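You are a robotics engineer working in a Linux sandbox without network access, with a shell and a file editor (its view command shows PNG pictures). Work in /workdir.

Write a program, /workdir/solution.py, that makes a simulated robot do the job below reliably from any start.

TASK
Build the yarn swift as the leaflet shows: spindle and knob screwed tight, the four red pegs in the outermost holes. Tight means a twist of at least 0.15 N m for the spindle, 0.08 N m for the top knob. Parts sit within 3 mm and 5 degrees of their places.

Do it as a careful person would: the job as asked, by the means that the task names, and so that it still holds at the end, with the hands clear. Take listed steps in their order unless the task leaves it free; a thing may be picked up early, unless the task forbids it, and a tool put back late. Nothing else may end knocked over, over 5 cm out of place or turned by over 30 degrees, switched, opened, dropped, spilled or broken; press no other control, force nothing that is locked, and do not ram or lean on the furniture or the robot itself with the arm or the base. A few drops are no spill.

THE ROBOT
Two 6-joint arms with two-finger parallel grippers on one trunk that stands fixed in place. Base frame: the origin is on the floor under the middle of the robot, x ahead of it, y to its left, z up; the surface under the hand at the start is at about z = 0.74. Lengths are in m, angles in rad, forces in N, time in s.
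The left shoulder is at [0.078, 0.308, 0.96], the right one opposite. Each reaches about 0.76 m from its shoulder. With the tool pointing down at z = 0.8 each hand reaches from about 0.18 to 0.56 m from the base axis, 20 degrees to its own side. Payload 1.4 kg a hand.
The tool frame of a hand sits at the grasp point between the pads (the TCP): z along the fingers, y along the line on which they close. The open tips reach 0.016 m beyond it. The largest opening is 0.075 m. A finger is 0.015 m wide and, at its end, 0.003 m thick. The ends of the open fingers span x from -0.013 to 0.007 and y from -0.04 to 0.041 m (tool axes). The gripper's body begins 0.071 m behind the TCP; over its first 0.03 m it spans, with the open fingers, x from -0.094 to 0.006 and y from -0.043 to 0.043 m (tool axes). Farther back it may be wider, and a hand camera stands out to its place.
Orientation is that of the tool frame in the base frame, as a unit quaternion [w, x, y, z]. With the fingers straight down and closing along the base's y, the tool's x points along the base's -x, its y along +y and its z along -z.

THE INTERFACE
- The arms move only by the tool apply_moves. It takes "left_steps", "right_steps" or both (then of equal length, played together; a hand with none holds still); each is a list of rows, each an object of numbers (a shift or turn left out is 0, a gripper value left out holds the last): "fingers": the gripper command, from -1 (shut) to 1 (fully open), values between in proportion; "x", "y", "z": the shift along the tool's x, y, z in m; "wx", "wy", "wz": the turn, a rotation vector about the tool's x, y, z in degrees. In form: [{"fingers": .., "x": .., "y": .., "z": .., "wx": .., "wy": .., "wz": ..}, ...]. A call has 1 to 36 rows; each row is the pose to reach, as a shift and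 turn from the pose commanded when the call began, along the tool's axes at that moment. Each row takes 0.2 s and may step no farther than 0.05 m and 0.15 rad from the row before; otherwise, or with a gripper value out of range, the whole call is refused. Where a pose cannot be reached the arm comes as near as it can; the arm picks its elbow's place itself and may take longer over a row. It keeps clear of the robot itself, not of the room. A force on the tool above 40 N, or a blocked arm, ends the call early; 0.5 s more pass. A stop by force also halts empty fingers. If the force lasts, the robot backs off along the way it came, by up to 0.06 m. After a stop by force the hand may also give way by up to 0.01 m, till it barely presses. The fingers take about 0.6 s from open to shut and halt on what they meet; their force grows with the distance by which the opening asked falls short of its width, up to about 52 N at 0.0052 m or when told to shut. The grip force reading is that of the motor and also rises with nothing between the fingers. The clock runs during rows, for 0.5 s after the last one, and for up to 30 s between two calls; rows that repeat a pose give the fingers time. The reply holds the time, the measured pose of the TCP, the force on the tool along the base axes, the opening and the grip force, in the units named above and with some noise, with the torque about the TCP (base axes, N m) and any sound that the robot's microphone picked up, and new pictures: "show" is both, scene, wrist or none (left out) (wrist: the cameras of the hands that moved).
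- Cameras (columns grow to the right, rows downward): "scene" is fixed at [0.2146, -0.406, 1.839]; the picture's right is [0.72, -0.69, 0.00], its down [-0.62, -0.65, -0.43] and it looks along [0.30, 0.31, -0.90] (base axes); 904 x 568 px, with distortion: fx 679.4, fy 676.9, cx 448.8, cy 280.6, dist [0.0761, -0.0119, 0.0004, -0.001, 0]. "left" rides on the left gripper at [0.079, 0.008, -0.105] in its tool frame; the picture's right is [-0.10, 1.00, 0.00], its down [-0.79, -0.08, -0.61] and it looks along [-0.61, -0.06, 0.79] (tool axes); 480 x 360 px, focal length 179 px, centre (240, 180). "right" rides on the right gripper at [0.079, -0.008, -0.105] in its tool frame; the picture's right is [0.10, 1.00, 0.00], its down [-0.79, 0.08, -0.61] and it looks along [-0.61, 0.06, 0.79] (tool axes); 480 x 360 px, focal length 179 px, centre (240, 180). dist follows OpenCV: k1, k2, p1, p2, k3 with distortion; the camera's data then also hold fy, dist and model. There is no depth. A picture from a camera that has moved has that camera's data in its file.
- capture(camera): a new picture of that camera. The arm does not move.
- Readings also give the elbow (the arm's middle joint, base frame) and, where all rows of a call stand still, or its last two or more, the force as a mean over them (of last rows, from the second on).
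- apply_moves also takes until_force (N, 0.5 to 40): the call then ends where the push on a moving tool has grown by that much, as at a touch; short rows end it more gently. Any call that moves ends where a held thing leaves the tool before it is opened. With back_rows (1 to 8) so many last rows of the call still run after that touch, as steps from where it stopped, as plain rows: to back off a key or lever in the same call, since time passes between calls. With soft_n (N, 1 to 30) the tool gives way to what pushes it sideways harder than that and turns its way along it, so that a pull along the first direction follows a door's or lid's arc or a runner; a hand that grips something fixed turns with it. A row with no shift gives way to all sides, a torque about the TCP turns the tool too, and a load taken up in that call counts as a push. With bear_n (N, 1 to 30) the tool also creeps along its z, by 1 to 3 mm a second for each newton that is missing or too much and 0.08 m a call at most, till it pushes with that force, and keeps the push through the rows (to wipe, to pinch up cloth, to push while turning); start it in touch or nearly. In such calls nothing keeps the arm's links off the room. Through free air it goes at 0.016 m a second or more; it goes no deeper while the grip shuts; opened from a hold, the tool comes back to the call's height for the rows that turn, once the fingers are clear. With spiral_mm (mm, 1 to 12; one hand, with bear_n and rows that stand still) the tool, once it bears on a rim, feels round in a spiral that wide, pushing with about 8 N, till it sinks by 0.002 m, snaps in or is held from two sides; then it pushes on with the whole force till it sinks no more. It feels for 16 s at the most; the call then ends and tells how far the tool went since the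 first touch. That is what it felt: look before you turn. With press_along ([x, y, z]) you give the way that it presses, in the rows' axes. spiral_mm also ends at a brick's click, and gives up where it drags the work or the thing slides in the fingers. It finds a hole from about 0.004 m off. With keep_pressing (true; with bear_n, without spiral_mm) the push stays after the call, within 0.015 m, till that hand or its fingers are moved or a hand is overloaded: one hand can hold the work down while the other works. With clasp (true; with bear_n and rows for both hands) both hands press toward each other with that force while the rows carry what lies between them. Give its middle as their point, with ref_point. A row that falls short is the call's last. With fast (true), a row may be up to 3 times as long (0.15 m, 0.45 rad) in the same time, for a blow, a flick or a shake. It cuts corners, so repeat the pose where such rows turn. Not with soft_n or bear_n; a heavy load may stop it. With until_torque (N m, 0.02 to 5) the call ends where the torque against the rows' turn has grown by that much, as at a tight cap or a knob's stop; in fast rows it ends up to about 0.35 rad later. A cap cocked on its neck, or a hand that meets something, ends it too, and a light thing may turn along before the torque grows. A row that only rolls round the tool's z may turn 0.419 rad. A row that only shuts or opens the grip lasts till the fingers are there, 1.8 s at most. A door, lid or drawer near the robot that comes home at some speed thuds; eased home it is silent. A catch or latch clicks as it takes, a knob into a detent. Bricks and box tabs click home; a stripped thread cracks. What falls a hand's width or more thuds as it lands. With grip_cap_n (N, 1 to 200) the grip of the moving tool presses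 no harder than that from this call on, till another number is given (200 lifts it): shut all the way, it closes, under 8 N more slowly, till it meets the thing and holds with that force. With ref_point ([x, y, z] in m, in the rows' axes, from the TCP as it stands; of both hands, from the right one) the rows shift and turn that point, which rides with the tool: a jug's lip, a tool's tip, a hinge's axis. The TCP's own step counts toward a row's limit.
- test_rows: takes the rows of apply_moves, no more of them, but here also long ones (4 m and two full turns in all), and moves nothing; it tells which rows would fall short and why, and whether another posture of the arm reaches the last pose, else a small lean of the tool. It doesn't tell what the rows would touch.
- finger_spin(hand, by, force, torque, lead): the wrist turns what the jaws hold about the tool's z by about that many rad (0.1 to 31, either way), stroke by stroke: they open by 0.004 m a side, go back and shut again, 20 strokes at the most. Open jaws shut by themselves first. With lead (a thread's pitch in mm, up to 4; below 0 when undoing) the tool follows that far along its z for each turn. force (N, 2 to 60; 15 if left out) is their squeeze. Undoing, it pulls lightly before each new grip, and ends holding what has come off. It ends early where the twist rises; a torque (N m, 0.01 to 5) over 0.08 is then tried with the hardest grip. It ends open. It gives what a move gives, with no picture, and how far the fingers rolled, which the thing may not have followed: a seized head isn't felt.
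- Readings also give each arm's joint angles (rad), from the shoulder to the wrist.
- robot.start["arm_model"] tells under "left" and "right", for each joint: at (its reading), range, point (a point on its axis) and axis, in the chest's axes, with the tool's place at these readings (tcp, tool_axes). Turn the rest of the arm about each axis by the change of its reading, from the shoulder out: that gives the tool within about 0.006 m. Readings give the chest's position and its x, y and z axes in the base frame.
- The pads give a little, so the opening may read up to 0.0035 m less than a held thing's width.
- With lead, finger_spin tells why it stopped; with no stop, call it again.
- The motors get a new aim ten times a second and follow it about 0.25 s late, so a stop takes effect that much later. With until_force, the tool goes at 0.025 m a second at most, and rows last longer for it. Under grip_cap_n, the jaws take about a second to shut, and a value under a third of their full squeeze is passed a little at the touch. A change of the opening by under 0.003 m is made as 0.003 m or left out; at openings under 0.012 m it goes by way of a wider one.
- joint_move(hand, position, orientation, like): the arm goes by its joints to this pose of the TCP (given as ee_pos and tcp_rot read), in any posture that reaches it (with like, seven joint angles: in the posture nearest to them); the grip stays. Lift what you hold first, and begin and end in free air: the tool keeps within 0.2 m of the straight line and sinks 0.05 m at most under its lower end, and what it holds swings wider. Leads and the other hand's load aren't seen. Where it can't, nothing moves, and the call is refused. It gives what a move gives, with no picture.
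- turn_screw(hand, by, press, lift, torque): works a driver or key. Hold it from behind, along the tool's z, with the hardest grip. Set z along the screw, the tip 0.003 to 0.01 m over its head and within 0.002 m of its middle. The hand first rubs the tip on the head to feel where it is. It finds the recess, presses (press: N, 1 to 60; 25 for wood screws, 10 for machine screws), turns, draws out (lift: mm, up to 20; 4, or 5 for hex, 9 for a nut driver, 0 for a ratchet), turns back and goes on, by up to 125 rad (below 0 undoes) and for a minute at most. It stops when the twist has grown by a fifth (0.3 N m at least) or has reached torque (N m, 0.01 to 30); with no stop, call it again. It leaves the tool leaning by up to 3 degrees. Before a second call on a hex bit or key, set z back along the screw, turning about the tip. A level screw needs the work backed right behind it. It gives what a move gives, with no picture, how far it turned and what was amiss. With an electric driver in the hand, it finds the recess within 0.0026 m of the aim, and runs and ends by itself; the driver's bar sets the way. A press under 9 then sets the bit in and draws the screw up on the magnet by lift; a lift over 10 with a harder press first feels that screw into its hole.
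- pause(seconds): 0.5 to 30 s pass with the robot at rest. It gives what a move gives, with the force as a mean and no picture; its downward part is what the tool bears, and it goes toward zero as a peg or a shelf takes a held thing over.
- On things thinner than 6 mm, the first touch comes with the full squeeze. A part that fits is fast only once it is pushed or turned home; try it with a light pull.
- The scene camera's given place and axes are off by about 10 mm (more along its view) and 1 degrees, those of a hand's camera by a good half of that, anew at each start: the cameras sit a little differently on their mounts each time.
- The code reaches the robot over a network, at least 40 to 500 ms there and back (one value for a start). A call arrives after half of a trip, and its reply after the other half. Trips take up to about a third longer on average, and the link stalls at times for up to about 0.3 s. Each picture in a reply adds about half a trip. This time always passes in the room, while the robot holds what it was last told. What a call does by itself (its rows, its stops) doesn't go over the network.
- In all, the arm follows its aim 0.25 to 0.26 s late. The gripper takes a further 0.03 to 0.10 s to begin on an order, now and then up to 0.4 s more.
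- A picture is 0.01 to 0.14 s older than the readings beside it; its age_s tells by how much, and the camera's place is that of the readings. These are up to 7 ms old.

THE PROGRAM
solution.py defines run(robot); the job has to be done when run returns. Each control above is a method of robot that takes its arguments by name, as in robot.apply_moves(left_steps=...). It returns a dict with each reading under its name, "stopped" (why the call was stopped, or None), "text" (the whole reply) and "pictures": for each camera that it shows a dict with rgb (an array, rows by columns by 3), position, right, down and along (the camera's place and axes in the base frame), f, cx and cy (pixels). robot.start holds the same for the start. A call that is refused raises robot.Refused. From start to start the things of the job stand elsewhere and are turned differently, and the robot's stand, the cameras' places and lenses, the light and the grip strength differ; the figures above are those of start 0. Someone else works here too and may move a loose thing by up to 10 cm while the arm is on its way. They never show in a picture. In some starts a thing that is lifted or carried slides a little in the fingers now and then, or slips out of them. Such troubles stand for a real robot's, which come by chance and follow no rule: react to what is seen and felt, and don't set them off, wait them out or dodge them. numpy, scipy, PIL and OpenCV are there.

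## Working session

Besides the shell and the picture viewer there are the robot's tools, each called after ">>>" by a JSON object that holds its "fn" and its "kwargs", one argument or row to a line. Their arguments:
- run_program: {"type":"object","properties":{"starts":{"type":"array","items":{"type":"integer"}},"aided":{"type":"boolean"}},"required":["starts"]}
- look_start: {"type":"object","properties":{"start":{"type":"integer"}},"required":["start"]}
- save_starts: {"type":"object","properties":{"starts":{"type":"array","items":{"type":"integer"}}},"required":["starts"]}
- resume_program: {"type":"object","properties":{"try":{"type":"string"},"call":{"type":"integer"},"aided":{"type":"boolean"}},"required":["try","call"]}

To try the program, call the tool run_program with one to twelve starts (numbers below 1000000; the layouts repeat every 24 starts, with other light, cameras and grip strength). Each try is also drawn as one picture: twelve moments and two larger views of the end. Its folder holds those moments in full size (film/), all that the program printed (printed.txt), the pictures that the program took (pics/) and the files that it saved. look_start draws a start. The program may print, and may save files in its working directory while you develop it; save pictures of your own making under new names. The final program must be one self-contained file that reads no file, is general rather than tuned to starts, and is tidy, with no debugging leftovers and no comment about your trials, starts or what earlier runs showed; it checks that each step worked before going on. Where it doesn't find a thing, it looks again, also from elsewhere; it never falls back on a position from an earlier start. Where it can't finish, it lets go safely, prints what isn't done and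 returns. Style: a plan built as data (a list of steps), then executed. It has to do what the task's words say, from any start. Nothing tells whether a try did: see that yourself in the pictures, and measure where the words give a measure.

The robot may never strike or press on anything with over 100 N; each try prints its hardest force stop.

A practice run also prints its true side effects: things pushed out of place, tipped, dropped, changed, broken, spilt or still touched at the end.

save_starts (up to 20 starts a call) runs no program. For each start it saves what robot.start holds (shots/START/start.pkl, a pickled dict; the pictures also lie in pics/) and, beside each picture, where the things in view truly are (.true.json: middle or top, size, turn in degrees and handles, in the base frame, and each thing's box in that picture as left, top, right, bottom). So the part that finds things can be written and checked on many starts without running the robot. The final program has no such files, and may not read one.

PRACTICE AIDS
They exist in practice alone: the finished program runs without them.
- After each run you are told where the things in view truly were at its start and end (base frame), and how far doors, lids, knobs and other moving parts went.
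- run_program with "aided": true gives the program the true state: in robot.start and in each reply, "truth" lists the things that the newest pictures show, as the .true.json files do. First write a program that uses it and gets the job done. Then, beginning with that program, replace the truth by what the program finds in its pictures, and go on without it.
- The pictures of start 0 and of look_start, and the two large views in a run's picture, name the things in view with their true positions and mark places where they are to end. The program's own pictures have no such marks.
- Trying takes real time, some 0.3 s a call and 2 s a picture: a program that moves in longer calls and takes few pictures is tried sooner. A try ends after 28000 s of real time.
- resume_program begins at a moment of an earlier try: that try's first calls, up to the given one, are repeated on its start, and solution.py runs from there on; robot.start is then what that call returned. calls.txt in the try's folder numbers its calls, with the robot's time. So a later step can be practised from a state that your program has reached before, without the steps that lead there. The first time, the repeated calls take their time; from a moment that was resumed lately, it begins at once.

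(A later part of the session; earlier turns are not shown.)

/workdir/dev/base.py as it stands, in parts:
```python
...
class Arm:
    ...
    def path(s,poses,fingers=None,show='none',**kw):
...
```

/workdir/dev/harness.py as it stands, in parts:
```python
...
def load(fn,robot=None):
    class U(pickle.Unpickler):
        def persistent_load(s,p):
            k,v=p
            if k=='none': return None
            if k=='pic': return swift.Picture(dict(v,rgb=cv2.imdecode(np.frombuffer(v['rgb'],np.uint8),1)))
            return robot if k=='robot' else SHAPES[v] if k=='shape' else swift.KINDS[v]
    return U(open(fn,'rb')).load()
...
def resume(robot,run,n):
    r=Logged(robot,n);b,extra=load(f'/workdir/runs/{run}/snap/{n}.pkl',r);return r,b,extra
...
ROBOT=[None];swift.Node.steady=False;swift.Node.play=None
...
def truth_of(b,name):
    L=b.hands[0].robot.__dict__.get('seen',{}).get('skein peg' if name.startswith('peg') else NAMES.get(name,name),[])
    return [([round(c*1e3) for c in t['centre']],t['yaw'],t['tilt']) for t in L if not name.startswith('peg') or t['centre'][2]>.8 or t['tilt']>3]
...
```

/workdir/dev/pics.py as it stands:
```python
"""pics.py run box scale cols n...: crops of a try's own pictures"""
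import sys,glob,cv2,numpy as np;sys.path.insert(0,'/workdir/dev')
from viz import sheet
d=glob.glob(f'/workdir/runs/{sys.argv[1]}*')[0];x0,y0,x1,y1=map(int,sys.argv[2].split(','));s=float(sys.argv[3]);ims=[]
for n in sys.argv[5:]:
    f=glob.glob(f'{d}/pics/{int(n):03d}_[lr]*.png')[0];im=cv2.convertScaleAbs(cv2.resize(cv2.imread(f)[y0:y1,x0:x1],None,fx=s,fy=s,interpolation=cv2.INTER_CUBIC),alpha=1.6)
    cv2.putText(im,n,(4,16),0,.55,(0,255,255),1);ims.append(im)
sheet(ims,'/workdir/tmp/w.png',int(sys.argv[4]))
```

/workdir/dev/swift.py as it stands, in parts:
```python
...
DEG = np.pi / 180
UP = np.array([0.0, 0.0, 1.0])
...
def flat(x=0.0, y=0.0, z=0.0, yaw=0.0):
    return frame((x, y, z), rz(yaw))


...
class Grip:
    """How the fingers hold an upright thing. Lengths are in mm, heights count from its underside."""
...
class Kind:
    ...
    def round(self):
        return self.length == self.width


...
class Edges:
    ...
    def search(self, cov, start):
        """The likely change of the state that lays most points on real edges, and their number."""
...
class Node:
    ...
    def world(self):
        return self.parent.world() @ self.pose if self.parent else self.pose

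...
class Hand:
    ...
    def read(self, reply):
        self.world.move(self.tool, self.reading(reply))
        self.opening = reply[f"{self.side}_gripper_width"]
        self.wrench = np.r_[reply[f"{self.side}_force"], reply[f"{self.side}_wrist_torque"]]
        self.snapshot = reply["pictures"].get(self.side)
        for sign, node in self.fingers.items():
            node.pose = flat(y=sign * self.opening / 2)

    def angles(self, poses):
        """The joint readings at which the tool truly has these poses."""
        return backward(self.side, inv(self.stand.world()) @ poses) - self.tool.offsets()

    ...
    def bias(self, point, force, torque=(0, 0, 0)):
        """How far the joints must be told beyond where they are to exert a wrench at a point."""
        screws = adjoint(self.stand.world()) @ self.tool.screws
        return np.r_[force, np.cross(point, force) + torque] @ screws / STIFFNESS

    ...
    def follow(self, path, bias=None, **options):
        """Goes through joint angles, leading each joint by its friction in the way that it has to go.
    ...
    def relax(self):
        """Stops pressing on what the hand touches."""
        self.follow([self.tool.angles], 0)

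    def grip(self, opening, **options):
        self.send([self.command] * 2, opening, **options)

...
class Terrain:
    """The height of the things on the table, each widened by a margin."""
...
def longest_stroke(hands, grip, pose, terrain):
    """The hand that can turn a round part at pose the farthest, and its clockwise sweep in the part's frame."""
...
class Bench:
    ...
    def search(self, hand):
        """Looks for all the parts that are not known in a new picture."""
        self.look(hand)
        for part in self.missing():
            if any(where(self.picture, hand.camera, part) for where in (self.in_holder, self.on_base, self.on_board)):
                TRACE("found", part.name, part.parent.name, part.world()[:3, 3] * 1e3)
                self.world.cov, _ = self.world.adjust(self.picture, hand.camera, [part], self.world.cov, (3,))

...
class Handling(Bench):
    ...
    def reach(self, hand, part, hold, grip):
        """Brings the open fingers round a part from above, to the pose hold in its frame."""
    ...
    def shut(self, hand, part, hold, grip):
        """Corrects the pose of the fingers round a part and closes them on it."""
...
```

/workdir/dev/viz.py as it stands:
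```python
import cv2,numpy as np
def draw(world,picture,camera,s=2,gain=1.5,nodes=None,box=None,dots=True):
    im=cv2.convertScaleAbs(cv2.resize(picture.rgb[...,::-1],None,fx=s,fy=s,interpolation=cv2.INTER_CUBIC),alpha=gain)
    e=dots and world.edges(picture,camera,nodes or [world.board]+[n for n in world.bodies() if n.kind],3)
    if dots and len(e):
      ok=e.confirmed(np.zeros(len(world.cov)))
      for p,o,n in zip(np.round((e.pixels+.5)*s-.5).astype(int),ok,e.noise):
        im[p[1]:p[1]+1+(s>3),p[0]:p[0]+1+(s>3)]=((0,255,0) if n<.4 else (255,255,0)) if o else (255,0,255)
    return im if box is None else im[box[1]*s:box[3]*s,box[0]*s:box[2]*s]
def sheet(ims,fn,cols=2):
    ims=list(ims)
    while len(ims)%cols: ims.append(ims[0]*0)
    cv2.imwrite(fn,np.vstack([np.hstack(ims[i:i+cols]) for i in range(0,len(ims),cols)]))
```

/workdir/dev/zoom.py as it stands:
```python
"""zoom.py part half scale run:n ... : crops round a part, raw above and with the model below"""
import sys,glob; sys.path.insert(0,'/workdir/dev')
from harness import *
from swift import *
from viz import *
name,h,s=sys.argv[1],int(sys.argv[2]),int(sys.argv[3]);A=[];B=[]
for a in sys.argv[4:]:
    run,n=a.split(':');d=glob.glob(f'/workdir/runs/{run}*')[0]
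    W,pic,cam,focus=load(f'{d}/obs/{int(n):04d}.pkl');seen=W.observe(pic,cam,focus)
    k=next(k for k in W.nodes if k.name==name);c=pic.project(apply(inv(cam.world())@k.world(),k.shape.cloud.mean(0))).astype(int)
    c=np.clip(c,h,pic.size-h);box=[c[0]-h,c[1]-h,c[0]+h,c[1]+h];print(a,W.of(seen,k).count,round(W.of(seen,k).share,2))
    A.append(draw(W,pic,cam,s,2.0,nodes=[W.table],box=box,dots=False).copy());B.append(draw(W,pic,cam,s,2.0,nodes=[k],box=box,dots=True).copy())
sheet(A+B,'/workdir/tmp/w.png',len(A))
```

```bash
cd /workdir && cat > dev/tr.sh <<'E'
#!/bin/bash
# tr.sh run step [chars]: the trace of one step, condensed
awk "/^== $2 /{p=1} /^== $(($2+1)) /{p=0} p" /workdir/runs/$1*/trace.txt | sed -E 's/look\[([0-9]*)\] [0-9.]* /L\1 /g; s/studded foot [0-9]* /F/g; s/(cross foot|collar|ring|lower arm|upper arm|washer|knob|spindle|peg [0-9]) ([0-9]+) ([01]\.)/\2:\3/g; s/err//g; s/, /,/g' | tr -d '\n' | sed 's/  */ /g' | cut -c1-${3:-3000}; echo
E
chmod +x dev/tr.sh; dev/tr.sh 054_start144 4; echo; dev/tr.sh 054_start143 5; echo; dev/tr.sh 054_start140 7; echo; dev/tr.sh 054_start132 7
```

```text
== 4 put the collar on @156 t=487 carry right 1.69 False; L158 155:0.90 L159 170:0.88 L160 185:0.67 L162 141:0.67 [0,-2,0]t0/0 L163 F0.85 141:0.91 [1,-1,0]t0/1 L164 F0.91 135:0.89 [2,0,0]t0/0 D; 73.5(0.7,-0.2); D; 65.2(1.2,0.3); D; 55.5(-0.9,0.4); D; 45.7(0.9,0.4); D; 39.9(1.6,1.4); D; L171 F0.90 97:0.82 [1,-1,0]t1/1 39.8(1.5,1.5); P; 39.9(0.7,-0.1); P; 39.9(-1.6,0.9); R; L175 F0.90 96:0.81 [2,0,0]t1/0 37.8(0.9,0.1); P; 39.3(0.7,0.3); P; 39.4(1.2,-0.9); R; L179 F0.85 42:0.81 [2,-2,0]t1/1 L180 F0.90 98:0.84 [1,0,0]t1/0 witness [-0.3,-0.0,39.9,-0.4,6.7,0.0]; 39.9(-0.3,-0.1); P; 39.7(-0.9,-0.3); P; 40.0(0.3,-1.7); R; L184 F0.89 99:0.85 [2,0,0]t2/1 39.2(0.3,0.3); P; 39.8(-0.1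,2.0); P; 39.7(1.1,-2.7); R; L188 F0.90 103:0.79 [2,0,0]t2/1 40.6(-1.5,1.2); P; 40.2(0.8,0.3); P; 40.0(-0.0,-1.4); R; L192 F0.87 99:0.88 [2,-1,0]t2/0 38.5(0.2,0.3); P; 39.6(0.7,-1.8); P; 39.8(-0.4,0.2); R; L196 F0.87 38:0.87 [2,-2,1]t2/1 L197 F0.90 100:0.80 [1,-1,1]t2/1 witness [0.6,0.4,38.8,-2.5,-11.5,-0.0]; 38.8(0.4,0.6); P; 35.6(1.2,-1.3); D; 28.1(0.1,1.1); D; 22.5(1.1,-0.9); D; L202 F0.91 77:0.75 [1,-1,1]t2/1 22.6(0.4,0.6); P; 17.4(0.1,-0.2); D; 13.1(-0.2,0.5); D; L206 F0.97 58:0.74 [1,0,0]t2/1 12.3(0.4,0.1); P; 7.5(-0.8,1.1); D; 3.6(0.5,-0.8); D; L210 F0.96 58:0.74 [2,-1,0]t2/0 0.9(-0.1,0.5); L213 F0.92 42:0.81 left [0.3,0.2,-0.2,-6.2,-1.5,-0.0] 42 0.81; truth [([492,-2,788],-72.0,0)] foot [([492,-3,764],-89.0,0)] studd [2,-1,-1] colla [2,-2,0]


== 5 put the bearing ring on @160 t=488 carry right 1.66 False; L161 103:0.73 L162 105:0.82 L163 104:0.94 L168 87:0.94 [-1,-5,1]t0/1 L169 F0.86 87:0.62 [0,0,-1]t1/2 L170 F0.96 87:0.64 [0,0,0]t1/0 L171 F0.99 87:0.63 [0,0,-1]t1/0 D; 29.7(-1.1,0.7); D; L174 F0.93 81:0.59 [1,0,-1]t2/1 29.6(1.6,0.4); P; 29.6(0.3,1.2); P; 29.4(-0.1,-0.4); R; L178 F0.93 81:0.64 [0,0,-1]t2/1 29.6(2.2,0.3); P; 28.7(0.2,-0.3); P; 28.6(-0.0,1.1); R; L182 F0.94 28:0.68 [0,1,2]t2/8 STRAYED ring; L183 F0.92 81:0.62 [1,1,-1]t2/1 witness [1.6,-0.2,27.7,-6.4,-19.2,-0.1]; 27.7(1.2,1.1); P; 28.6(-0.7,0.6); P; 28.5(0.1,-0.2); R; L187 F0.94 82:0.60 [1,1,-1]t1/1 29.2(-0.2,0.2); P; 29.1(0.6,1.1); P; 28.9(0.3,-0.5); R; L191 F0.93 82:0.60 [1,0,-1]t2/1 29.9(-0.9,0.5); P; 24.7(1.9,0.2); D; 14.9(1.2,1.3); D; 6.8(1.7,0.9); D; L196 F0.95 57:0.93 [1,1,-2]t2/1 -0.5(1.6,1.4); L199 F0.91 86:0.79 left [0.4,-0.3,0.1,5.8,30.5,-0.1] 86 0.79; truth [([486,51,812],-95.0,0)] foot [([486,52,764],-92.0,0)] studd [-1,-1,-1] ring [-1,0,0]


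== 7 lay the upper arm into the lower one @216 t=637 carry right 1.71 False; L217 162:1.00 L218 182:0.98 L219 189:0.92 L221 162:0.92 [1,-2,1]t0/0 L222 270:0.88 144:0.92 [0,1,0]t1/2 L223 306:0.93 148:0.92 [0,0,0]t1/0 D; 22.9(-0.5,-0.6); D; 16.7(1.4,-0.3); D; L227 304:0.92 157:0.92 [1,0,0]t2/0 16.6(1.3,1.4); P; 12.3(-0.2,-1.1); D; L230 298:0.92 155:0.90 [0,0,0]t1/1 12.2(-0.2,-1.7); P; 12.5(0.4,0.5); P; 12.6(0.8,0.1); R; L234 292:0.92 155:0.91 [0,0,0]t1/1 10.9(-1.0,-0.8); P; 12.3(-0.2,0.8); P; 12.4(1.2,-0.7); R; L238 113:0.82 161:0.80 [0,0,1]t1/1 L239 290:0.94 157:0.87 [0,0,0]t1/1 witness [-0.4,-0.6,12.0,3.3,-9.4,9.7]; 11.1(-0.4,-0.5); P; 12.3(-0.6,1.1); P; 12.3(1.0,-0.2); R; L243 286:0.94 157:0.87 [1,0,1]t1/1 10.8(-0.8,-0.6); P; 16.1(1.2,2.4); D; L246 301:0.77 159:0.91 [0,1,-1]t2/1 16.1(1.9,2.8); P; 12.6(-0.4,-1.4); D; L249 281:0.96 160:0.89 [0,0,0]t1/1 12.4(-1.2,-0.9); P; 12.4(-0.1,-1.0); P; 12.5(-0.6,-0.4); R; L253 284:0.94 157:0.90 [0,1,0]t1/1 10.2(-0.5,-0.3); P; 6.7(-0.3,-0.5); D; L256 272:0.93 153:0.90 [0,0,1]t1/1 -0.1(-0.4,-0.4); L259 453:0.98 156:0.99 left [0.5,0.1,-0.0,0.9,4.0,0.7] 156 0.99; truth [([485,-35,825],174.0,0)] foot [([485,-35,764],-95.0,0)] studd [1,1,-1] upper [0,1,0]


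== 7 lay the upper arm into the lower one @200 t=574 carry left 1.34 False; L201 175:1.00 L202 166:1.00 L203 115:0.97 L205 103:0.95 [0,-1,1]t0/0 L206 328:0.81 87:0.97 [0,-1,0]t0/1 L207 306:0.78 84:0.99 [1,-1,0]t1/1 L208 301:0.77 85:1.00 [0,-1,-1]t0/0 D; 23.4(-1.2,0.3); D; 16.3(-0.5,1.6); D; L212 310:0.12 86:0.94 [0,-1,0]t0/0!! 7 @212 the lower arm is not where it was in fit>bring>place>sink>sight [([435,52,827],-90.0,6)]== 7 lay the upper arm into the lower one @212 t=611 look[215] 0.69 found lower arm studded foot [54.1,0.8,68.5]; carry left 0.54 False; L216 325:0.82 87:0.99 [0,-1,-1]t0/0 L217 303:0.79 86:0.99 [0,0,-1]t1/0 L218 306:0.78 87:0.99 [0,0,0]t0/0 D; 27.4(-0.3,0.2); D; 18.8(-0.5,-0.9); D; 12.2(0.0,0.3); D; L223 315:0.77 82:0.93 [0,-1,-1]t0/0 12.1(-0.3,-0.1); P; 6.9(0.7,0.3); D; L226 317:0.74 80:0.91 [0,-1,0]t0/0 -0.8(0.3,-0.5); L229 434:0.84 123:1.00 left [0.4,0.2,-0.3,-5.9,-0.2,-2.9] 123 1.0; truth [([434,51,825],-1.0,0)] foot [([435,51,764],-92.0,0)] studd [0,0,-1] upper [0,0,0]
```

```bash
cd /workdir && awk '$2>170 && $2<470 {printf "%s:%.1f%s ", $1, $2-p, substr($4,1,1)} {p=$2}' runs/053_start130/calls.txt; echo; ls runs/053_start130/pics | grep png | awk -F_ '$1>60 && $1<230' | tr '\n' ' '; for s in 130 131 132 138 139 140 141 142 143 144 145 146; do awk '/^== 3 /{p=1} /^== 4 /{p=0} p' runs/054_start$s/trace.txt | grep -o "[0-9]*:-\?[0-9.]*;" | tail -n +9 | tr -d '\n'; echo; done
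```

```text
63:4.0a 64:1.2a 65:6.4a 66:1.1a 67:1.2a 68:5.0a 69:2.3a 70:2.2a 71:2.3a 72:1.2a 73:6.5a 74:1.0a 75:1.2a 76:5.1a 77:2.2a 78:2.2a 79:2.3a 80:1.2a 81:6.4a 82:1.1a 83:1.2a 84:5.1a 85:2.2a 86:1.2a 87:6.5a 88:1.0a 89:1.4a 90:0.2c 91:5.3a 92:2.2a 93:2.3a 94:1.2a 95:6.4a 96:1.1a 97:1.2a 98:5.0a 99:1.2a 100:6.5a 101:1.2a 102:1.3a 103:5.0a 104:1.2a 105:6.5a 106:1.0a 107:1.2a 108:5.1a 109:2.2a 110:1.2a 111:6.5a 112:1.0a 113:1.3a 114:0.1c 115:5.7a 116:1.2a 117:1.2a 118:2.4a 119:1.0a 120:4.7a 121:2.0a 122:2.9a 123:3.9a 124:2.3a 125:2.2a 126:2.2a 127:1.3a 128:6.4a 129:1.0a 130:1.3a 131:5.0a 132:2.4a 133:2.2a 134:2.2a 135:1.2a 136:4.7a 137:1.0a 138:1.0a 139:1.1a 140:1.0a 141:1.1a 142:1.0a 143:1.0a 144:1.1a 145:1.0a 146:1.2a 147:1.3a 148:5.0a 149:1.2a 150:1.3a 151:1.0a 152:1.0a 153:1.1a 154:1.0a 155:1.1a 156:1.1a 157:1.0a 158:1.0a 159:1.1a 160:1.0a 161:1.0a 162:1.1a 163:1.0a 164:1.0a 165:1.1a 166:1.0a 167:1.0a 168:1.1a 169:1.0a 170:1.0a 171:1.1a 172:1.0a 173:1.0a 174:1.1a 175:1.0a 176:1.0a 177:1.1a 178:1.2a 179:1.2a 180:5.1a 181:2.2a 182:1.2a 183:1.3a 184:1.0a 185:1.1a 186:1.1a 187:1.0a 188:1.0a 189:1.1a 190:1.0a 191:1.0a 192:1.1a 193:1.0a 194:1.0a 195:1.1a 196:1.0a 197:1.0a 198:1.1a 199:1.0a 200:1.0a 201:1.3a 202:1.2a 203:0.1c 204:2.5a 205:1.0a 206:2.6a 207:3.4a 208:2.0a 209:2.1a 210:2.4a 211:2.3a 212:2.2a 
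065_left.png 066_left.png 072_left.png 075_left.png 077_left.png 080_left.png 083_right.png 085_right.png 086_right.png 120_right.png 148_right.png 155_right.png 156_right.png 157_right.png 1764:0.03;1960:0.04;2093:0.09;2100:0.08;2107:0.08;2114:0.06;2121:0.07;2128:0.05;2135:0.07;2142:0.06;2149:0.07;2156:0.07;2163:0.06;2170:0.03;2177:0.10;2184:0.12;2191:0.16;2198:0.25;2205:0.21;2212:0.20;2219:0.19;2226:0.22;2233:0.31;
1764:0.04;1960:0.05;2093:0.03;2100:0.08;2107:0.10;2114:0.08;2121:0.09;2128:0.10;2135:0.05;2142:0.08;2149:0.08;2156:0.07;2163:0.08;2170:0.11;2177:0.14;2184:0.21;2191:0.24;2198:0.35;
1764:0.02;1960:0.04;2093:0.07;2100:0.06;2107:0.07;2114:0.08;2121:0.07;2128:0.03;2135:0.04;2142:0.07;2149:0.07;2156:0.04;2163:0.09;2170:0.09;2177:0.15;2184:0.24;2191:0.30;
1764:0.05;1960:0.04;2093:0.04;2100:0.07;2107:0.08;2114:0.08;2121:0.08;2128:0.11;2135:0.11;2142:0.08;2149:0.07;2156:0.10;2163:0.07;2170:0.15;2177:0.17;2184:0.25;2191:0.19;2198:0.29;2205:0.34;
1764:0.00;1960:0.02;2093:0.04;2100:0.07;2107:0.08;2114:0.03;2121:0.03;2128:0.03;2135:0.08;2142:0.05;2149:0.06;2156:0.08;2163:0.14;2170:0.11;2177:0.22;2184:0.23;2191:0.41;
1764:0.04;1960:0.02;2093:0.04;2100:0.08;2107:0.08;2114:0.13;2121:0.12;2128:0.07;2135:0.03;2142:0.06;2149:0.03;2156:0.05;2163:0.05;2170:0.11;2177:0.13;2184:0.20;2191:0.25;2198:0.38;
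1764:0.08;1960:0.04;2093:0.04;2100:0.04;2107:0.03;2114:0.08;2121:0.10;2128:0.09;2135:0.10;2142:0.06;2149:0.08;2156:0.06;2163:0.07;2170:0.14;2177:0.19;2184:0.22;2191:0.31;
1764:0.04;1960:0.01;2093:0.06;2100:0.07;2107:0.09;2114:0.10;2121:0.07;2128:0.05;2135:0.06;2142:0.05;2149:0.07;2156:0.05;2163:0.07;2170:0.08;2177:0.09;2184:0.20;2191:0.25;2198:0.28;2205:0.36;
1764:0.06;1960:0.04;2093:0.02;2100:0.13;2107:0.10;2114:0.13;2121:0.10;2128:0.11;2135:0.09;2142:0.11;2149:0.07;2156:0.09;2163:0.12;2170:0.11;2177:0.13;2184:0.31;2191:0.22;2198:0.40;
1386:0.04;1540:0.04;1694:0.06;1848:0.03;2002:0.03;2093:0.06;2100:0.12;2107:0.15;2114:0.10;2121:0.12;2128:0.10;2135:0.10;2142:0.10;2149:0.13;2156:0.15;2163:0.06;2170:0.12;2177:0.28;2184:0.29;2191:0.42;
1764:0.02;1960:0.02;2093:0.08;2100:0.08;2107:0.08;2114:0.07;2121:0.09;2128:0.07;2135:0.12;2142:0.10;2149:0.13;2156:0.13;2163:0.06;2170:0.09;2177:0.19;2184:0.20;2191:0.31;
1764:0.05;1960:0.03;2093:0.12;2100:0.07;2107:0.09;2114:0.07;2121:0.03;2128:0.08;2135:0.07;2142:0.07;2149:0.05;2156:0.05;2163:0.06;2170:0.10;2177:0.17;2184:0.23;2191:0.29;2198:0.40;
```

```bash
cd /workdir && python3 dev/pics.py 053_start130 60,0,420,300 1.2 3 86 120 148 155 157 258 2>&1 | tail -1; ls runs/053_start130/pics | grep png | awk -F_ '$1>157 && $1<300' | tr '\n' ' '; python3 - <<'E'
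import pickle,numpy as np
for s in (130,131,132):
    log=pickle.load(open(f'/workdir/runs/054_start{s}/log.pkl','rb'))
    end={130:164,131:136,132:134}[s]
    print(s,[(n,np.round(r[k+'_force']).astype(int).tolist(),r[k+'_wrist_torque'][2]) for n,name,kw,r in log if end-16<n<end-5 and name=='apply_moves' for k in ['right' if 'right_steps' in kw else 'left']])
E
```

```text
244_right.png 247_right.png 248_right.png 249_right.png 250_right.png 256_right.png 257_right.png 258_right.png 272_right.png 275_right.png 276_right.png 277_right.png 278_right.png 281_right.png 282_right.png 283_right.png 286_right.png 292_right.png 295_right.png 296_right.png 298_right.png 299_right.png 130 [(149, [2, 2, 11], 0.03), (150, [-2, -2, 11], 0.1), (151, [4, 2, 11], 0.12), (152, [4, 2, 12], 0.16), (153, [0, -1, 9], 0.25), (154, [-5, -4, 9], 0.21), (155, [1, 0, 10], 0.2), (156, [-1, 0, 9], 0.19), (157, [4, 2, 11], 0.22), (158, [-9, -5, 8], 0.31)]
131 [(121, [1, 0, 0], -0.02), (122, [-1, 1, 0], -0.02), (123, [0, 0, 2], 0.01), (124, [-3, 1, 1], -0.02), (125, [0, 0, 13], 0.08), (126, [-3, 1, 10], 0.11), (127, [1, -1, 14], 0.14), (128, [-3, 0, 9], 0.21), (129, [-5, 2, 14], 0.24), (130, [1, -2, 10], 0.35)]
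132 [(119, [3, -1, 10], 0.04), (120, [4, -3, 1], 0.03), (121, [2, 0, 0], 0.0), (122, [0, 0, 2], 0.0), (123, [0, -1, 3], 0.01), (124, [-3, 1, 14], 0.09), (125, [-4, 2, 14], 0.09), (126, [-4, 2, 14], 0.15), (127, [-2, 1, 14], 0.24), (128, [-3, 1, 14], 0.3)]
```

View /workdir/tmp/w.png

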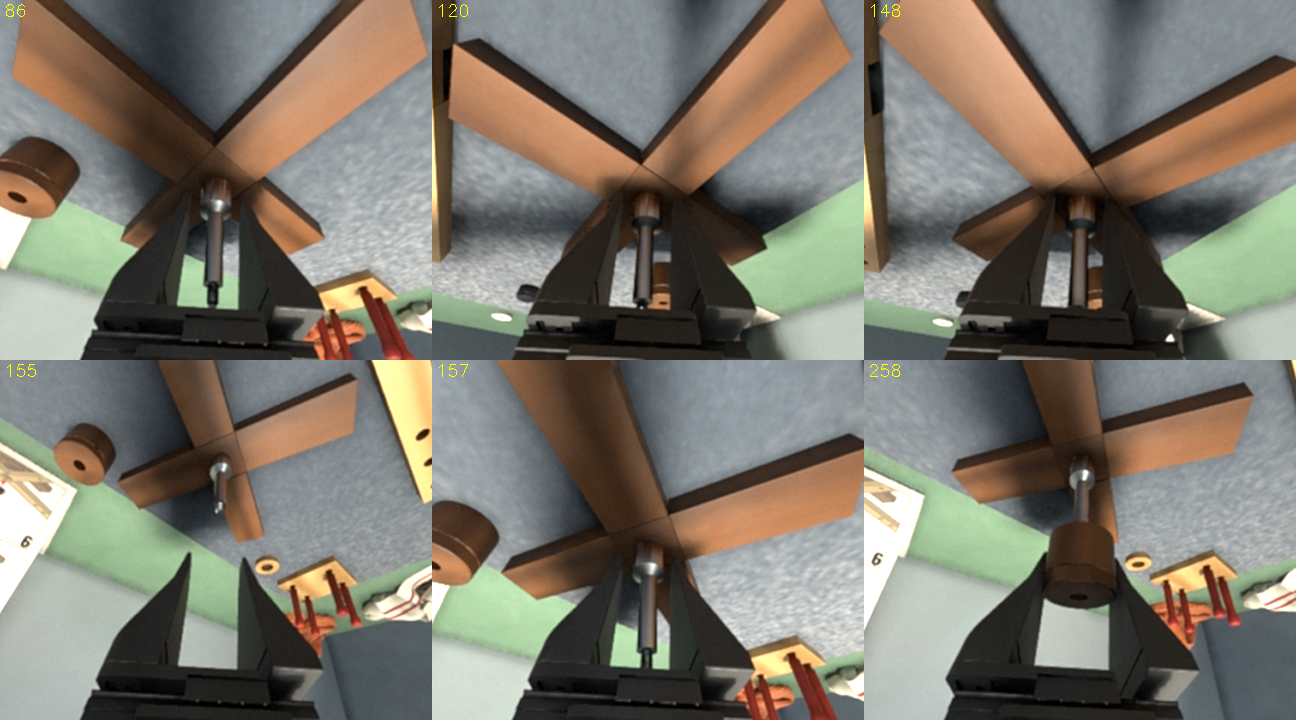

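```bash
cd /workdir && python3 - <<'E'
import glob,re
import numpy as np
for f in sorted(glob.glob('runs/05[04]*/trace.txt')):
    T=open(f).read();out=[f[5:17]]
    for a,b in((2,3),(11,12)):
        m=re.search(rf'== {a} .*?truth (\[.*?\]) foot (\[.*?\]) stud.*?== {b} (.*?)truth (\[.*?\]) foot (\[.*?\]) stud',T,re.S)
        if not m: continue
        p0,f0,p1,f1=(eval(m[i])[0] for i in(1,2,4,5))
        r=re.findall(r'(\d+):(-?[\d.]+);',m[3])
        if not r: continue
        out.append(f"| d{[f1[0][0]-f0[0][0],f1[0][1]-f0[0][1],int(f1[1]-f0[1])]} rel0 {(p0[1]-f0[1]+180)%360-180:.0f} rel {(p1[1]-f1[1]+180)%360-180:.0f} {r[-1][0]} "+' '.join(v[1][1:] for v in r[-4:]))
    print(*out)
E
```

```text
050_start112 | d[0, 0, -1] rel0 -20 rel -40 2198 .13 .17 .22 .37 | d[2, 0, -1] rel0 30 rel 29 2170 .10 .14 .14 .32
050_start113 | d[1, 4, -12] rel0 -34 rel -55 2219 .17 .28 .30 .29 | d[1, 1, -1] rel0 41 rel 44 2163 .05 .13 .15 .19
050_start114 | d[-1, 1, -2] rel0 -21 rel -43 2205 .22 .21 .25 .37 | d[1, 0, 0] rel0 39 rel 37 2170 .08 .10 .18 .31
050_start115 | d[-1, 2, -1] rel0 -29 rel -52 2191 .11 .20 .24 .34 | d[1, 1, 0] rel0 45 rel 43 2170 .12 .10 .17 .34
050_start116 | d[-3, 2, -9] rel0 -32 rel -51 2212 .24 .23 .23 .31 | d[0, 2, 0] rel0 50 rel 46 2170 .14 .13 .17 .43
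050_start117
050_start118 | d[-1, 1, -1] rel0 -30 rel -55 2212 .08 .22 .27 .37 | d[0, 0, -1] rel0 30 rel 35 2163 .08 .10 .18 .22
050_start119 | d[1, -1, -1] rel0 -22 rel -46 2198 .17 .28 .30 .43 | d[-1, 0, -1] rel0 39 rel 39 2170 .13 .14 .14 .36
050_start120
050_start121 | d[-3, -2, -1] rel0 -30 rel -53 2198 .12 .19 .30 .32 | d[1, 1, -4] rel0 30 rel 29 2177 .15 .17 .14 .30
050_start122 | d[0, 2, -2] rel0 -21 rel -45 2198 .16 .21 .26 .43 | d[0, 1, -1] rel0 39 rel 42 2163 .10 .12 .18 .22
050_start123 | d[0, 2, -1] rel0 -30 rel -52 2205 .15 .21 .27 .37 | d[0, 0, 0] rel0 39 rel 38 2170 .05 .09 .18 .30
054_start130 | d[-5, -1, -3] rel0 -31 rel -77 2233 .20 .19 .22 .31 | d[2, -1, -1] rel0 40 rel 43 2163 .07 .08 .15 .25
054_start131 | d[-1, 3, -1] rel0 -23 rel -45 2198 .14 .21 .24 .35 | d[1, 0, 212] rel0 91 rel -57 2107 .13 .14 .28 .29
054_start132 | d[1, 1, -2] rel0 -20 rel -40 2191 .09 .15 .24 .30 | d[0, 1, -1] rel0 31 rel 29 2170 .10 .15 .16 .36
054_start138 | d[-4, -1, -1] rel0 -21 rel -43 2205 .25 .19 .29 .34 | d[2, -1, -1] rel0 39 rel 37 2170 .12 .14 .19 .35
054_start139 | d[0, 1, -1] rel0 -30 rel -53 2191 .11 .22 .23 .41 | d[2, 0, -1] rel0 29 rel 33 2163 .10 .11 .13 .24
054_start140 | d[-6, 1, -4] rel0 -20 rel -43 2198 .13 .20 .25 .38 | d[0, 0, -1] rel0 38 rel 38 2170 .11 .12 .16 .28
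054_start141 | d[-1, 0, -1] rel0 -20 rel -41 2191 .14 .19 .22 .31 | d[2, 0, 0] rel0 -49 rel -51 2177 .08 .16 .15 .24
054_start142 | d[1, 4, -5] rel0 -21 rel -49 2205 .20 .25 .28 .36 | d[1, 0, 0] rel0 40 rel 40 2177 .14 .15 .17 .38
054_start143 | d[1, 1, -2] rel0 -20 rel -44 2198 .13 .31 .22 .40 | d[1, 0, 0] rel0 41 rel 39 2170 .10 .13 .19 .26
054_start144 | d[0, -1, 0] rel0 -30 rel -54 2191 .12 .28 .29 .42 | d[1, 0, -1] rel0 40 rel 40 2163 .11 .09 .18 .21
054_start145 | d[-4, 0, -2] rel0 -30 rel -50 2191 .09 .19 .20 .31 | d[2, 0, 0] rel0 40 rel 38 2170 .11 .20 .20 .32
054_start146 | d[-2, 2, -2] rel0 -21 rel -46 2198 .17 .23 .29 .40 | d[1, 0, 0] rel0 40 rel 39 2170 .11 .16 .16 .28
```

```bash
cd /workdir && cat > dev/exp_torque.py <<'E'
import sys; sys.path.insert(0,'/workdir/dev')
from harness import *
import harness
import swift
from swift import *
def test(robot,run,n,name,grip,plan):
    robot,b,_=resume(robot,run,n);harness.ROBOT[0]=robot
    node=b.parts[name];world=b.world
    hand,holds=longest_stroke(b.hands,grip,node.world(),Terrain(world,0.003,[node]))
    hold=holds[len(holds)//2];b.reach(hand,node,hold,grip);b.shut(hand,node,hold,grip);axis=node.world();a=0
    def rel():
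        robot.capture(camera=hand.side);p,f=truth_of(b,name)[0],truth_of(b,'studded foot')[0]
        return int((p[1]-f[1]+180)%360-180)
    print('start',rel())
    for step,count,press in plan:
        out=[]
        for i in range(count):
            a+=step
            hand.follow(hand.angles(np.array([axis@flat(yaw=-a*DEG)@hold])),hand.bias(axis[:3,3],-press*UP))
            t=hand.wrench[5]+np.cross((hand.pose-axis)[:3,3],hand.wrench[:3])[2]
            out.append(f'{a:.0f}:{rel()}:{t:.2f}')
            if abs(t)>0.5: break
        print(step,press,*out)
    hand.relax();hand.grip(grip.opening)
E
cat > solution.py <<'E'
import sys; sys.path.insert(0,'/workdir/dev')
from exp_torque import *
def run(robot): test(robot,'054_start139',354,'knob',Grip(30,2.5,8),[(-2.5,22,3),(2.5,30,10),(-2.5,16,3)])
E
ls runs/054_start139/snap
```

```text
0.pkl
11.pkl
134.pkl
164.pkl
188.pkl
204.pkl
220.pkl
228.pkl
242.pkl
246.pkl
274.pkl
34.pkl
354.pkl
371.pkl
389.pkl
412.pkl
433.pkl
451.pkl
469.pkl
479.pkl
52.pkl
```

>>> {"fn": "resume_program", "kwargs": {
  "try": "054_start139",
  "call": 354,
  "aided": true
}}

```text
start 139: the program ran to its end; ended at 888 s after 143 calls; force stops 0; side effects: none; picture: runs/055_start139/film.png
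truly, at the start (base frame, m): studded foot middle [0.441, 0.157, 0.763], turned -91.0 degrees; cross foot middle [0.428, -0.178, 0.758], turned -1.0 degrees; wooden collar middle [0.514, 0.003, 0.768], turned -105.0 degrees; bearing ring middle [0.51, -0.117, 0.752], turned 178.0 degrees; lower arm middle [0.234, 0.159, 0.757], turned -91.0 degrees; upper arm middle [0.294, 0.158, 0.757], turned -91.0 degrees; brass washer middle [0.258, -0.111, 0.758], turned -91.0 degrees; skein peg middle [0.519, 0.481, 0.796], turned -91.0 degrees; skein peg middle [0.449, 0.482, 0.796], turned -91.0 degrees; skein peg middle [0.518, 0.426, 0.796], turned -91.0 degrees; skein peg middle [0.448, 0.427, 0.796], turned -91.0 degrees; spindle middle [0.518, 0.346, 0.788], turned -91.0 degrees; top knob middle [0.404, -0.098, 0.757], turned -91.0 degrees; work board middle [0.386, 0.157, 0.752], turned -91.0 degrees; swift leaflet middle [0.696, -0.102, 0.873], turned -89.0 degrees
truly, at the end (base frame, m): studded foot middle [0.402, 0.118, 0.764], turned -101.0 degrees; cross foot middle [0.402, 0.118, 0.758], turned -11.0 degrees; wooden collar middle [0.401, 0.118, 0.788], turned -107.0 degrees; lower arm middle [0.402, 0.118, 0.825], turned -139.0 degrees; upper arm middle [0.402, 0.118, 0.825], turned -51.0 degrees; skein peg middle [0.449, 0.482, 0.796], turned -91.0 degrees; skein peg middle [0.519, 0.426, 0.796], turned -91.0 degrees; skein peg middle [0.449, 0.427, 0.796], turned -91.0 degrees; top knob middle [0.402, 0.118, 0.848], turned -42.0 degrees; work board middle [0.386, 0.158, 0.752], turned -91.0 degrees; swift leaflet middle [0.696, -0.102, 0.873], turned -89.0 degrees
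start 33
-2.5 3 -2:34:-0.11 -5:36:-0.14 -8:39:-0.13 -10:42:-0.13 -12:44:-0.11 -15:47:-0.08 -18:49:-0.08 -20:52:-0.09 -22:55:-0.10 -25:57:-0.06 -28:60:-0.08 -30:62:-0.06 -32:65:-0.06 -35:67:-0.02 -38:70:-0.02 -40:72:-0.07 -42:74:-0.06 -45:77:-0.02 -48:80:-0.00 -50:82:-0.03 -52:85:-0.06 -55:87:-0.04
2.5 10 -52:85:0.03 -50:83:0.06 -48:80:0.05 -45:78:0.03 -42:75:0.04 -40:73:0.07 -38:70:0.08 -35:68:0.01 -32:66:0.06 -30:63:0.05 -28:61:0.03 -25:58:0.06 -22:55:0.07 -20:53:0.06 -18:51:0.05 -15:48:0.11 -12:46:0.13 -10:44:0.09 -8:41:0.13 -5:39:0.14 -2:36:0.16 0:34:0.19 2:31:0.18 5:30:0.28 8:28:0.40 10:27:0.34 12:27:0.37 15:25:0.48 18:24:0.42 20:24:0.36
-2.5 3 18:24:-0.01 15:24:-0.13 12:27:-0.18 10:29:-0.14 8:32:-0.13 5:33:-0.18 2:36:-0.13 0:38:-0.17 -2:41:-0.13 -5:44:-0.09 -8:47:-0.07 -10:49:-0.08 -12:51:-0.05 -15:54:-0.04 -18:57:-0.04 -20:59:-0.02
```

```bash
cd /workdir && cat > solution.py <<'E'
import sys; sys.path.insert(0,'/workdir/dev')
from exp_torque import *
def run(robot): test(robot,'054_start132',134,'spindle',Grip(20,4,11),[(-2.5,20,6),(2.5,38,17),(-2.5,26,10)])
E
ls runs/054_start132/snap | sort -n | head -6
```

```text
0.pkl
10.pkl
29.pkl
52.pkl
134.pkl
156.pkl
```

>>> {"fn": "resume_program", "kwargs": {
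  "try": "054_start132",
  "call": 134,
  "aided": true
}}

```text
start 132: the program ran to its end; ended at 431 s after 167 calls; force stops 0; side effects: none; picture: runs/056_start132/film.png
truly, at the start (base frame, m): studded foot middle [0.435, 0.05, 0.763], turned -90.0 degrees; cross foot middle [0.36, -0.28, 0.758], turned -3.0 degrees; wooden collar middle [0.539, -0.093, 0.768], turned -89.0 degrees; bearing ring middle [0.38, -0.388, 0.744], turned -175.0 degrees; lower arm middle [0.228, 0.05, 0.757], turned -90.0 degrees; upper arm middle [0.288, 0.05, 0.757], turned -90.0 degrees; brass washer middle [0.255, -0.22, 0.758], turned -90.0 degrees; skein peg middle [0.51, 0.375, 0.796], turned -90.0 degrees; skein peg middle [0.44, 0.375, 0.796], turned -90.0 degrees; skein peg middle [0.51, 0.32, 0.796], turned -90.0 degrees; skein peg middle [0.44, 0.32, 0.796], turned -90.0 degrees; spindle middle [0.51, 0.24, 0.788], turned -90.0 degrees; top knob middle [0.4, -0.205, 0.757], turned -90.0 degrees; tea towel middle [0.352, 0.551, 0.76], its own corners [[0.395, 0.538, 0.741], [0.431, 0.658, 0.742], [0.354, 0.638, 0.742], [0.237, 0.494, 0.741]], 24% lying open; work board middle [0.38, 0.05, 0.752], turned -90.0 degrees; swift leaflet middle [0.69, -0.283, 0.873], turned -92.0 degrees
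truly, at the end (base frame, m): studded foot middle [0.432, 0.05, 0.764], turned -59.0 degrees; cross foot middle [0.433, 0.05, 0.758], turned 32.0 degrees; wooden collar middle [0.539, -0.093, 0.768], turned -89.0 degrees; bearing ring middle [0.38, -0.388, 0.744], turned -175.0 degrees; lower arm middle [0.228, 0.05, 0.757], turned -90.0 degrees; upper arm middle [0.288, 0.05, 0.757], turned -90.0 degrees; brass washer middle [0.255, -0.22, 0.758], turned -90.0 degrees; skein peg middle [0.51, 0.375, 0.796], turned -90.0 degrees; skein peg middle [0.44, 0.375, 0.796], turned -90.0 degrees; skein peg middle [0.51, 0.32, 0.796], turned -90.0 degrees; skein peg middle [0.44, 0.32, 0.796], turned -90.0 degrees; spindle middle [0.432, 0.05, 0.808], turned -82.0 degrees; top knob middle [0.4, -0.205, 0.757], turned -90.0 degrees; work board middle [0.38, 0.05, 0.752], turned -90.0 degrees; swift leaflet middle [0.69, -0.283, 0.873], turned -92.0 degrees
start -40
-2.5 6 -2:-40:-0.10 -5:-40:-0.14 -8:-41:-0.19 -10:-40:-0.26 -12:-38:-0.30 -15:-38:-0.18 -18:-35:-0.22 -20:-33:-0.20 -22:-30:-0.16 -25:-28:-0.15 -28:-25:-0.12 -30:-22:-0.08 -32:-20:-0.09 -35:-18:-0.09 -38:-16:-0.09 -40:-13:-0.12 -42:-11:-0.10 -45:-8:-0.08 -48:-6:-0.07 -50:-3:-0.04
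2.5 17 -48:-5:0.08 -45:-6:0.06 -42:-8:0.10 -40:-11:0.15 -38:-13:0.09 -35:-15:0.11 -32:-18:0.16 -30:-20:0.14 -28:-22:0.13 -25:-24:0.19 -22:-27:0.17 -20:-29:0.17 -18:-31:0.23 -15:-33:0.23 -12:-34:0.25 -10:-36:0.28 -8:-38:0.26 -5:-40:0.31 -2:-41:0.35 0:-43:0.39 2:-44:0.44 5:-45:0.38 8:-46:0.37 10:-46:0.34 12:-46:0.29 15:-46:0.33 18:-47:0.28 20:-47:0.21 22:-47:0.14 25:-47:0.21 28:-47:0.30 30:-47:0.31 32:-48:0.43 35:-48:0.50
-2.5 10 32:-48:0.01 30:-48:-0.14 28:-48:-0.17 25:-48:-0.24 22:-47:-0.36 20:-47:-0.24 18:-47:-0.23 15:-46:-0.32 12:-46:-0.26 10:-46:-0.17 8:-46:-0.22 5:-45:-0.24 2:-45:-0.25 0:-45:-0.25 -2:-44:-0.23 -5:-43:-0.31 -8:-43:-0.17 -10:-41:-0.26 -12:-40:-0.26 -15:-39:-0.18 -18:-37:-0.26 -20:-34:-0.25 -22:-32:-0.20 -25:-29:-0.16 -28:-26:-0.20 -30:-23:-0.11
```

```bash
cd /workdir && dev/tr.sh 048_start19 11 2000; echo; dev/tr.sh 043_start55 11 1500; echo; dev/tr.sh 050_start122 11 1500; echo;  dev/tr.sh 054_start130 5 1500; export OMP_NUM_THREADS=1 OPENBLAS_NUM_THREADS=1; python3 dev/zoom.py knob 40 4 048_start19:242 048_start19:243 048_start19:244 054_start131:252 054_start140:288
```

```text
== 11 set the knob on the spindle @236 t=659 carry right 3.27 False; STRAYED knob; L238 90:0.93 L239 90:0.96 L240 87:0.99 L242 56:0.98 [-3,1,0]t1/0 STRAYED knob; L244 F0.86 65:0.94 [1,-2,-1]t10/8 L245 F0.86 67:0.97 [1,-3,0]t2/0 G10.0; G9.7; L248 F0.86 66:0.98 [1,-2,0]t1/2 gauged [-9.9,0.7,10.4,28.2,21.5,-0.3]; L250 F0.90 66:0.94 [1,-2,0]t3/0 L251 F0.90 66:0.92 [1,-2,0]t3/0 D; L253 F0.91 66:0.91 [0,-2,0]t0/1 6.4(1.3,1.3); L256 F0.87 90:0.96 left [-0.2,0.9,6.1,3.7,-0.6,0.0] 90 0.96; truth [([399,120,854],-162.0,0)] foot [([399,120,764],-92.0,0)] studd [-1,-3,-1] knob [-1,-3,0]


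== 11 set the knob on the spindle @276 t=706 carry right 0.97 False; L278 66:0.71 L279 75:0.64 L280 84:0.65 L282 56:0.79 [4,1,-1]t0/2 L283 F0.79 58:0.86 [1,2,-1]t0/2 L284 F0.77 58:0.72 [1,2,-1]t1/0 D; 8.1(1.2,1.7); D; STRAYED knob; L287 F0.78 65:0.78 [-3,-3,1]t0/15 6.1(-1.1,-1.1); L290 F0.79 72:0.83 left [1.8,0.5,4.5,8.5,-9.3,0.0] 72 0.83; truth [([408,50,854],-52.0,0)] foot [([408,50,764],-92.0,0)] studd [0,0,0] knob [0,0,-2]


== 11 set the knob on the spindle @247 t=709 carry right 1.24 False; L249 72:0.74 L250 83:0.70 L251 104:0.60 L253 65:0.97 [0,-1,1]t0/1 L254 F0.76 65:0.75 [0,0,1]t0/1 L255 F0.73 65:0.72 [0,1,1]t0/0 G10.0; G9.5; L258 F0.72 67:0.75 [0,0,0]t1/1 gauged [-1.8,7.2,10.1,11.0,-20.9,0.1]; L260 F0.70 69:0.61 [1,0,1]t0/1 L261 F0.70 69:0.78 [0,0,0]t1/0 D; L263 F0.70 69:0.57 [1,0,0]t0/0 RECONSIDERED knob [0.3,0.0,-0.3,59.9,-332.7,-0.0] 27.000000000000018 128.0; L263 69:0.55 [-1,-2,-1]t0/15 6.0(0.4,0.2); L266 F0.75 81:0.70 left [1.2,-0.0,4.9,-5.1,-15.7,-0.0] 81 0.7; truth [([405,90,854],-53.0,0)] foot [([405,90,764],-92.0,0)] studd [0,0,-1] knob [0,0,-2]


== 5 put the bearing ring on @189 t=540 carry right 1.13 False; L190 99:0.71 L191 105:0.78 L192 110:0.81 L194 90:0.90 [1,-1,-1]t0/1 L195 F0.86 91:0.59 [-1,1,-1]t0/1 L196 F0.95 91:0.77 [0,1,-1]t1/1 L197 F0.92 91:0.68 [0,2,0]t2/1 L198 F0.94 91:0.77 [-1,1,-1]t1/1 L199 F0.95 91:0.73 [0,1,0]t1/0 D; 29.6(0.1,1.0); D; 22.1(1.8,0.7); D; 14.3(1.2,1.7); D; 4.5(1.1,0.4); D; STRAYED ring; L205 F0.93 69:0.78 [-1,0,-3]t1/15 -1.5(0.8,0.6); L208 F0.90 87:0.82 left [0.2,0.0,0.8,-1.3,19.1,0.0] 87 0.82; truth [([487,-1,812],-117.0,0)] foot [([486,-1,764],-93.0,0)] studd [0,0,-1] ring [-1,0,0]

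048_start19:242 56 0.98Traceback (most recent call last):
  File "/workdir/dev/zoom.py", line 9, in <module>
    W,pic,cam,focus=load(f'{d}/obs/{int(n):04d}.pkl');seen=W.observe(pic,cam,focus)
                    ~~~~^^^^^^^^^^^^^^^^^^^^^^^^^^^^^
  File "/workdir/dev/harness.py", line 43, in load
    return U(open(fn,'rb')).load()
             ~~~~^^^^^^^^^
FileNotFoundError: [Errno 2] No such file or directory: '/workdir/runs/048_start19/obs/0243.pkl'
```

```bash
cd /workdir; ls; wc -l src/*.py; cat build.sh; cat dev/wrapper.py
```

```text
build.sh
dev
pics
runs
shots
solution.py
src
start0
tmp
   165 src/a_geometry.py
   235 src/b_shapes.py
   566 src/c_vision.py
   161 src/d_hands.py
   209 src/e_planning.py
   214 src/f_bench.py
   324 src/g_skills.py
   230 src/h_steps.py
  2104 total
#!/bin/bash
# dev/swift.py keeps the TRACE lines; dev/final.py is the program without them
cd /workdir
python3 - <<'P'
import glob,re
s="\n\n\n".join(open(f).read().strip("\n") for f in sorted(glob.glob("src/[a-z]_*.py")))+"\n"
open("dev/final.py","w").write(re.sub(r"(?m)^ *TRACE\(.*\n","",s))
open("dev/swift.py","w").write(s+'''

def TRACE(*values):
    if not values: return
    print(" ", *[(v * (1e3 if len(v) == 6 else 1)).round(1).tolist() if isinstance(v, np.ndarray) else v for v in values], end=";")
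''')
P
import sys; sys.path.insert(0,'/workdir/dev')
from harness import *
def run(robot): drive(robot,verbose=True,attempts=4)
```

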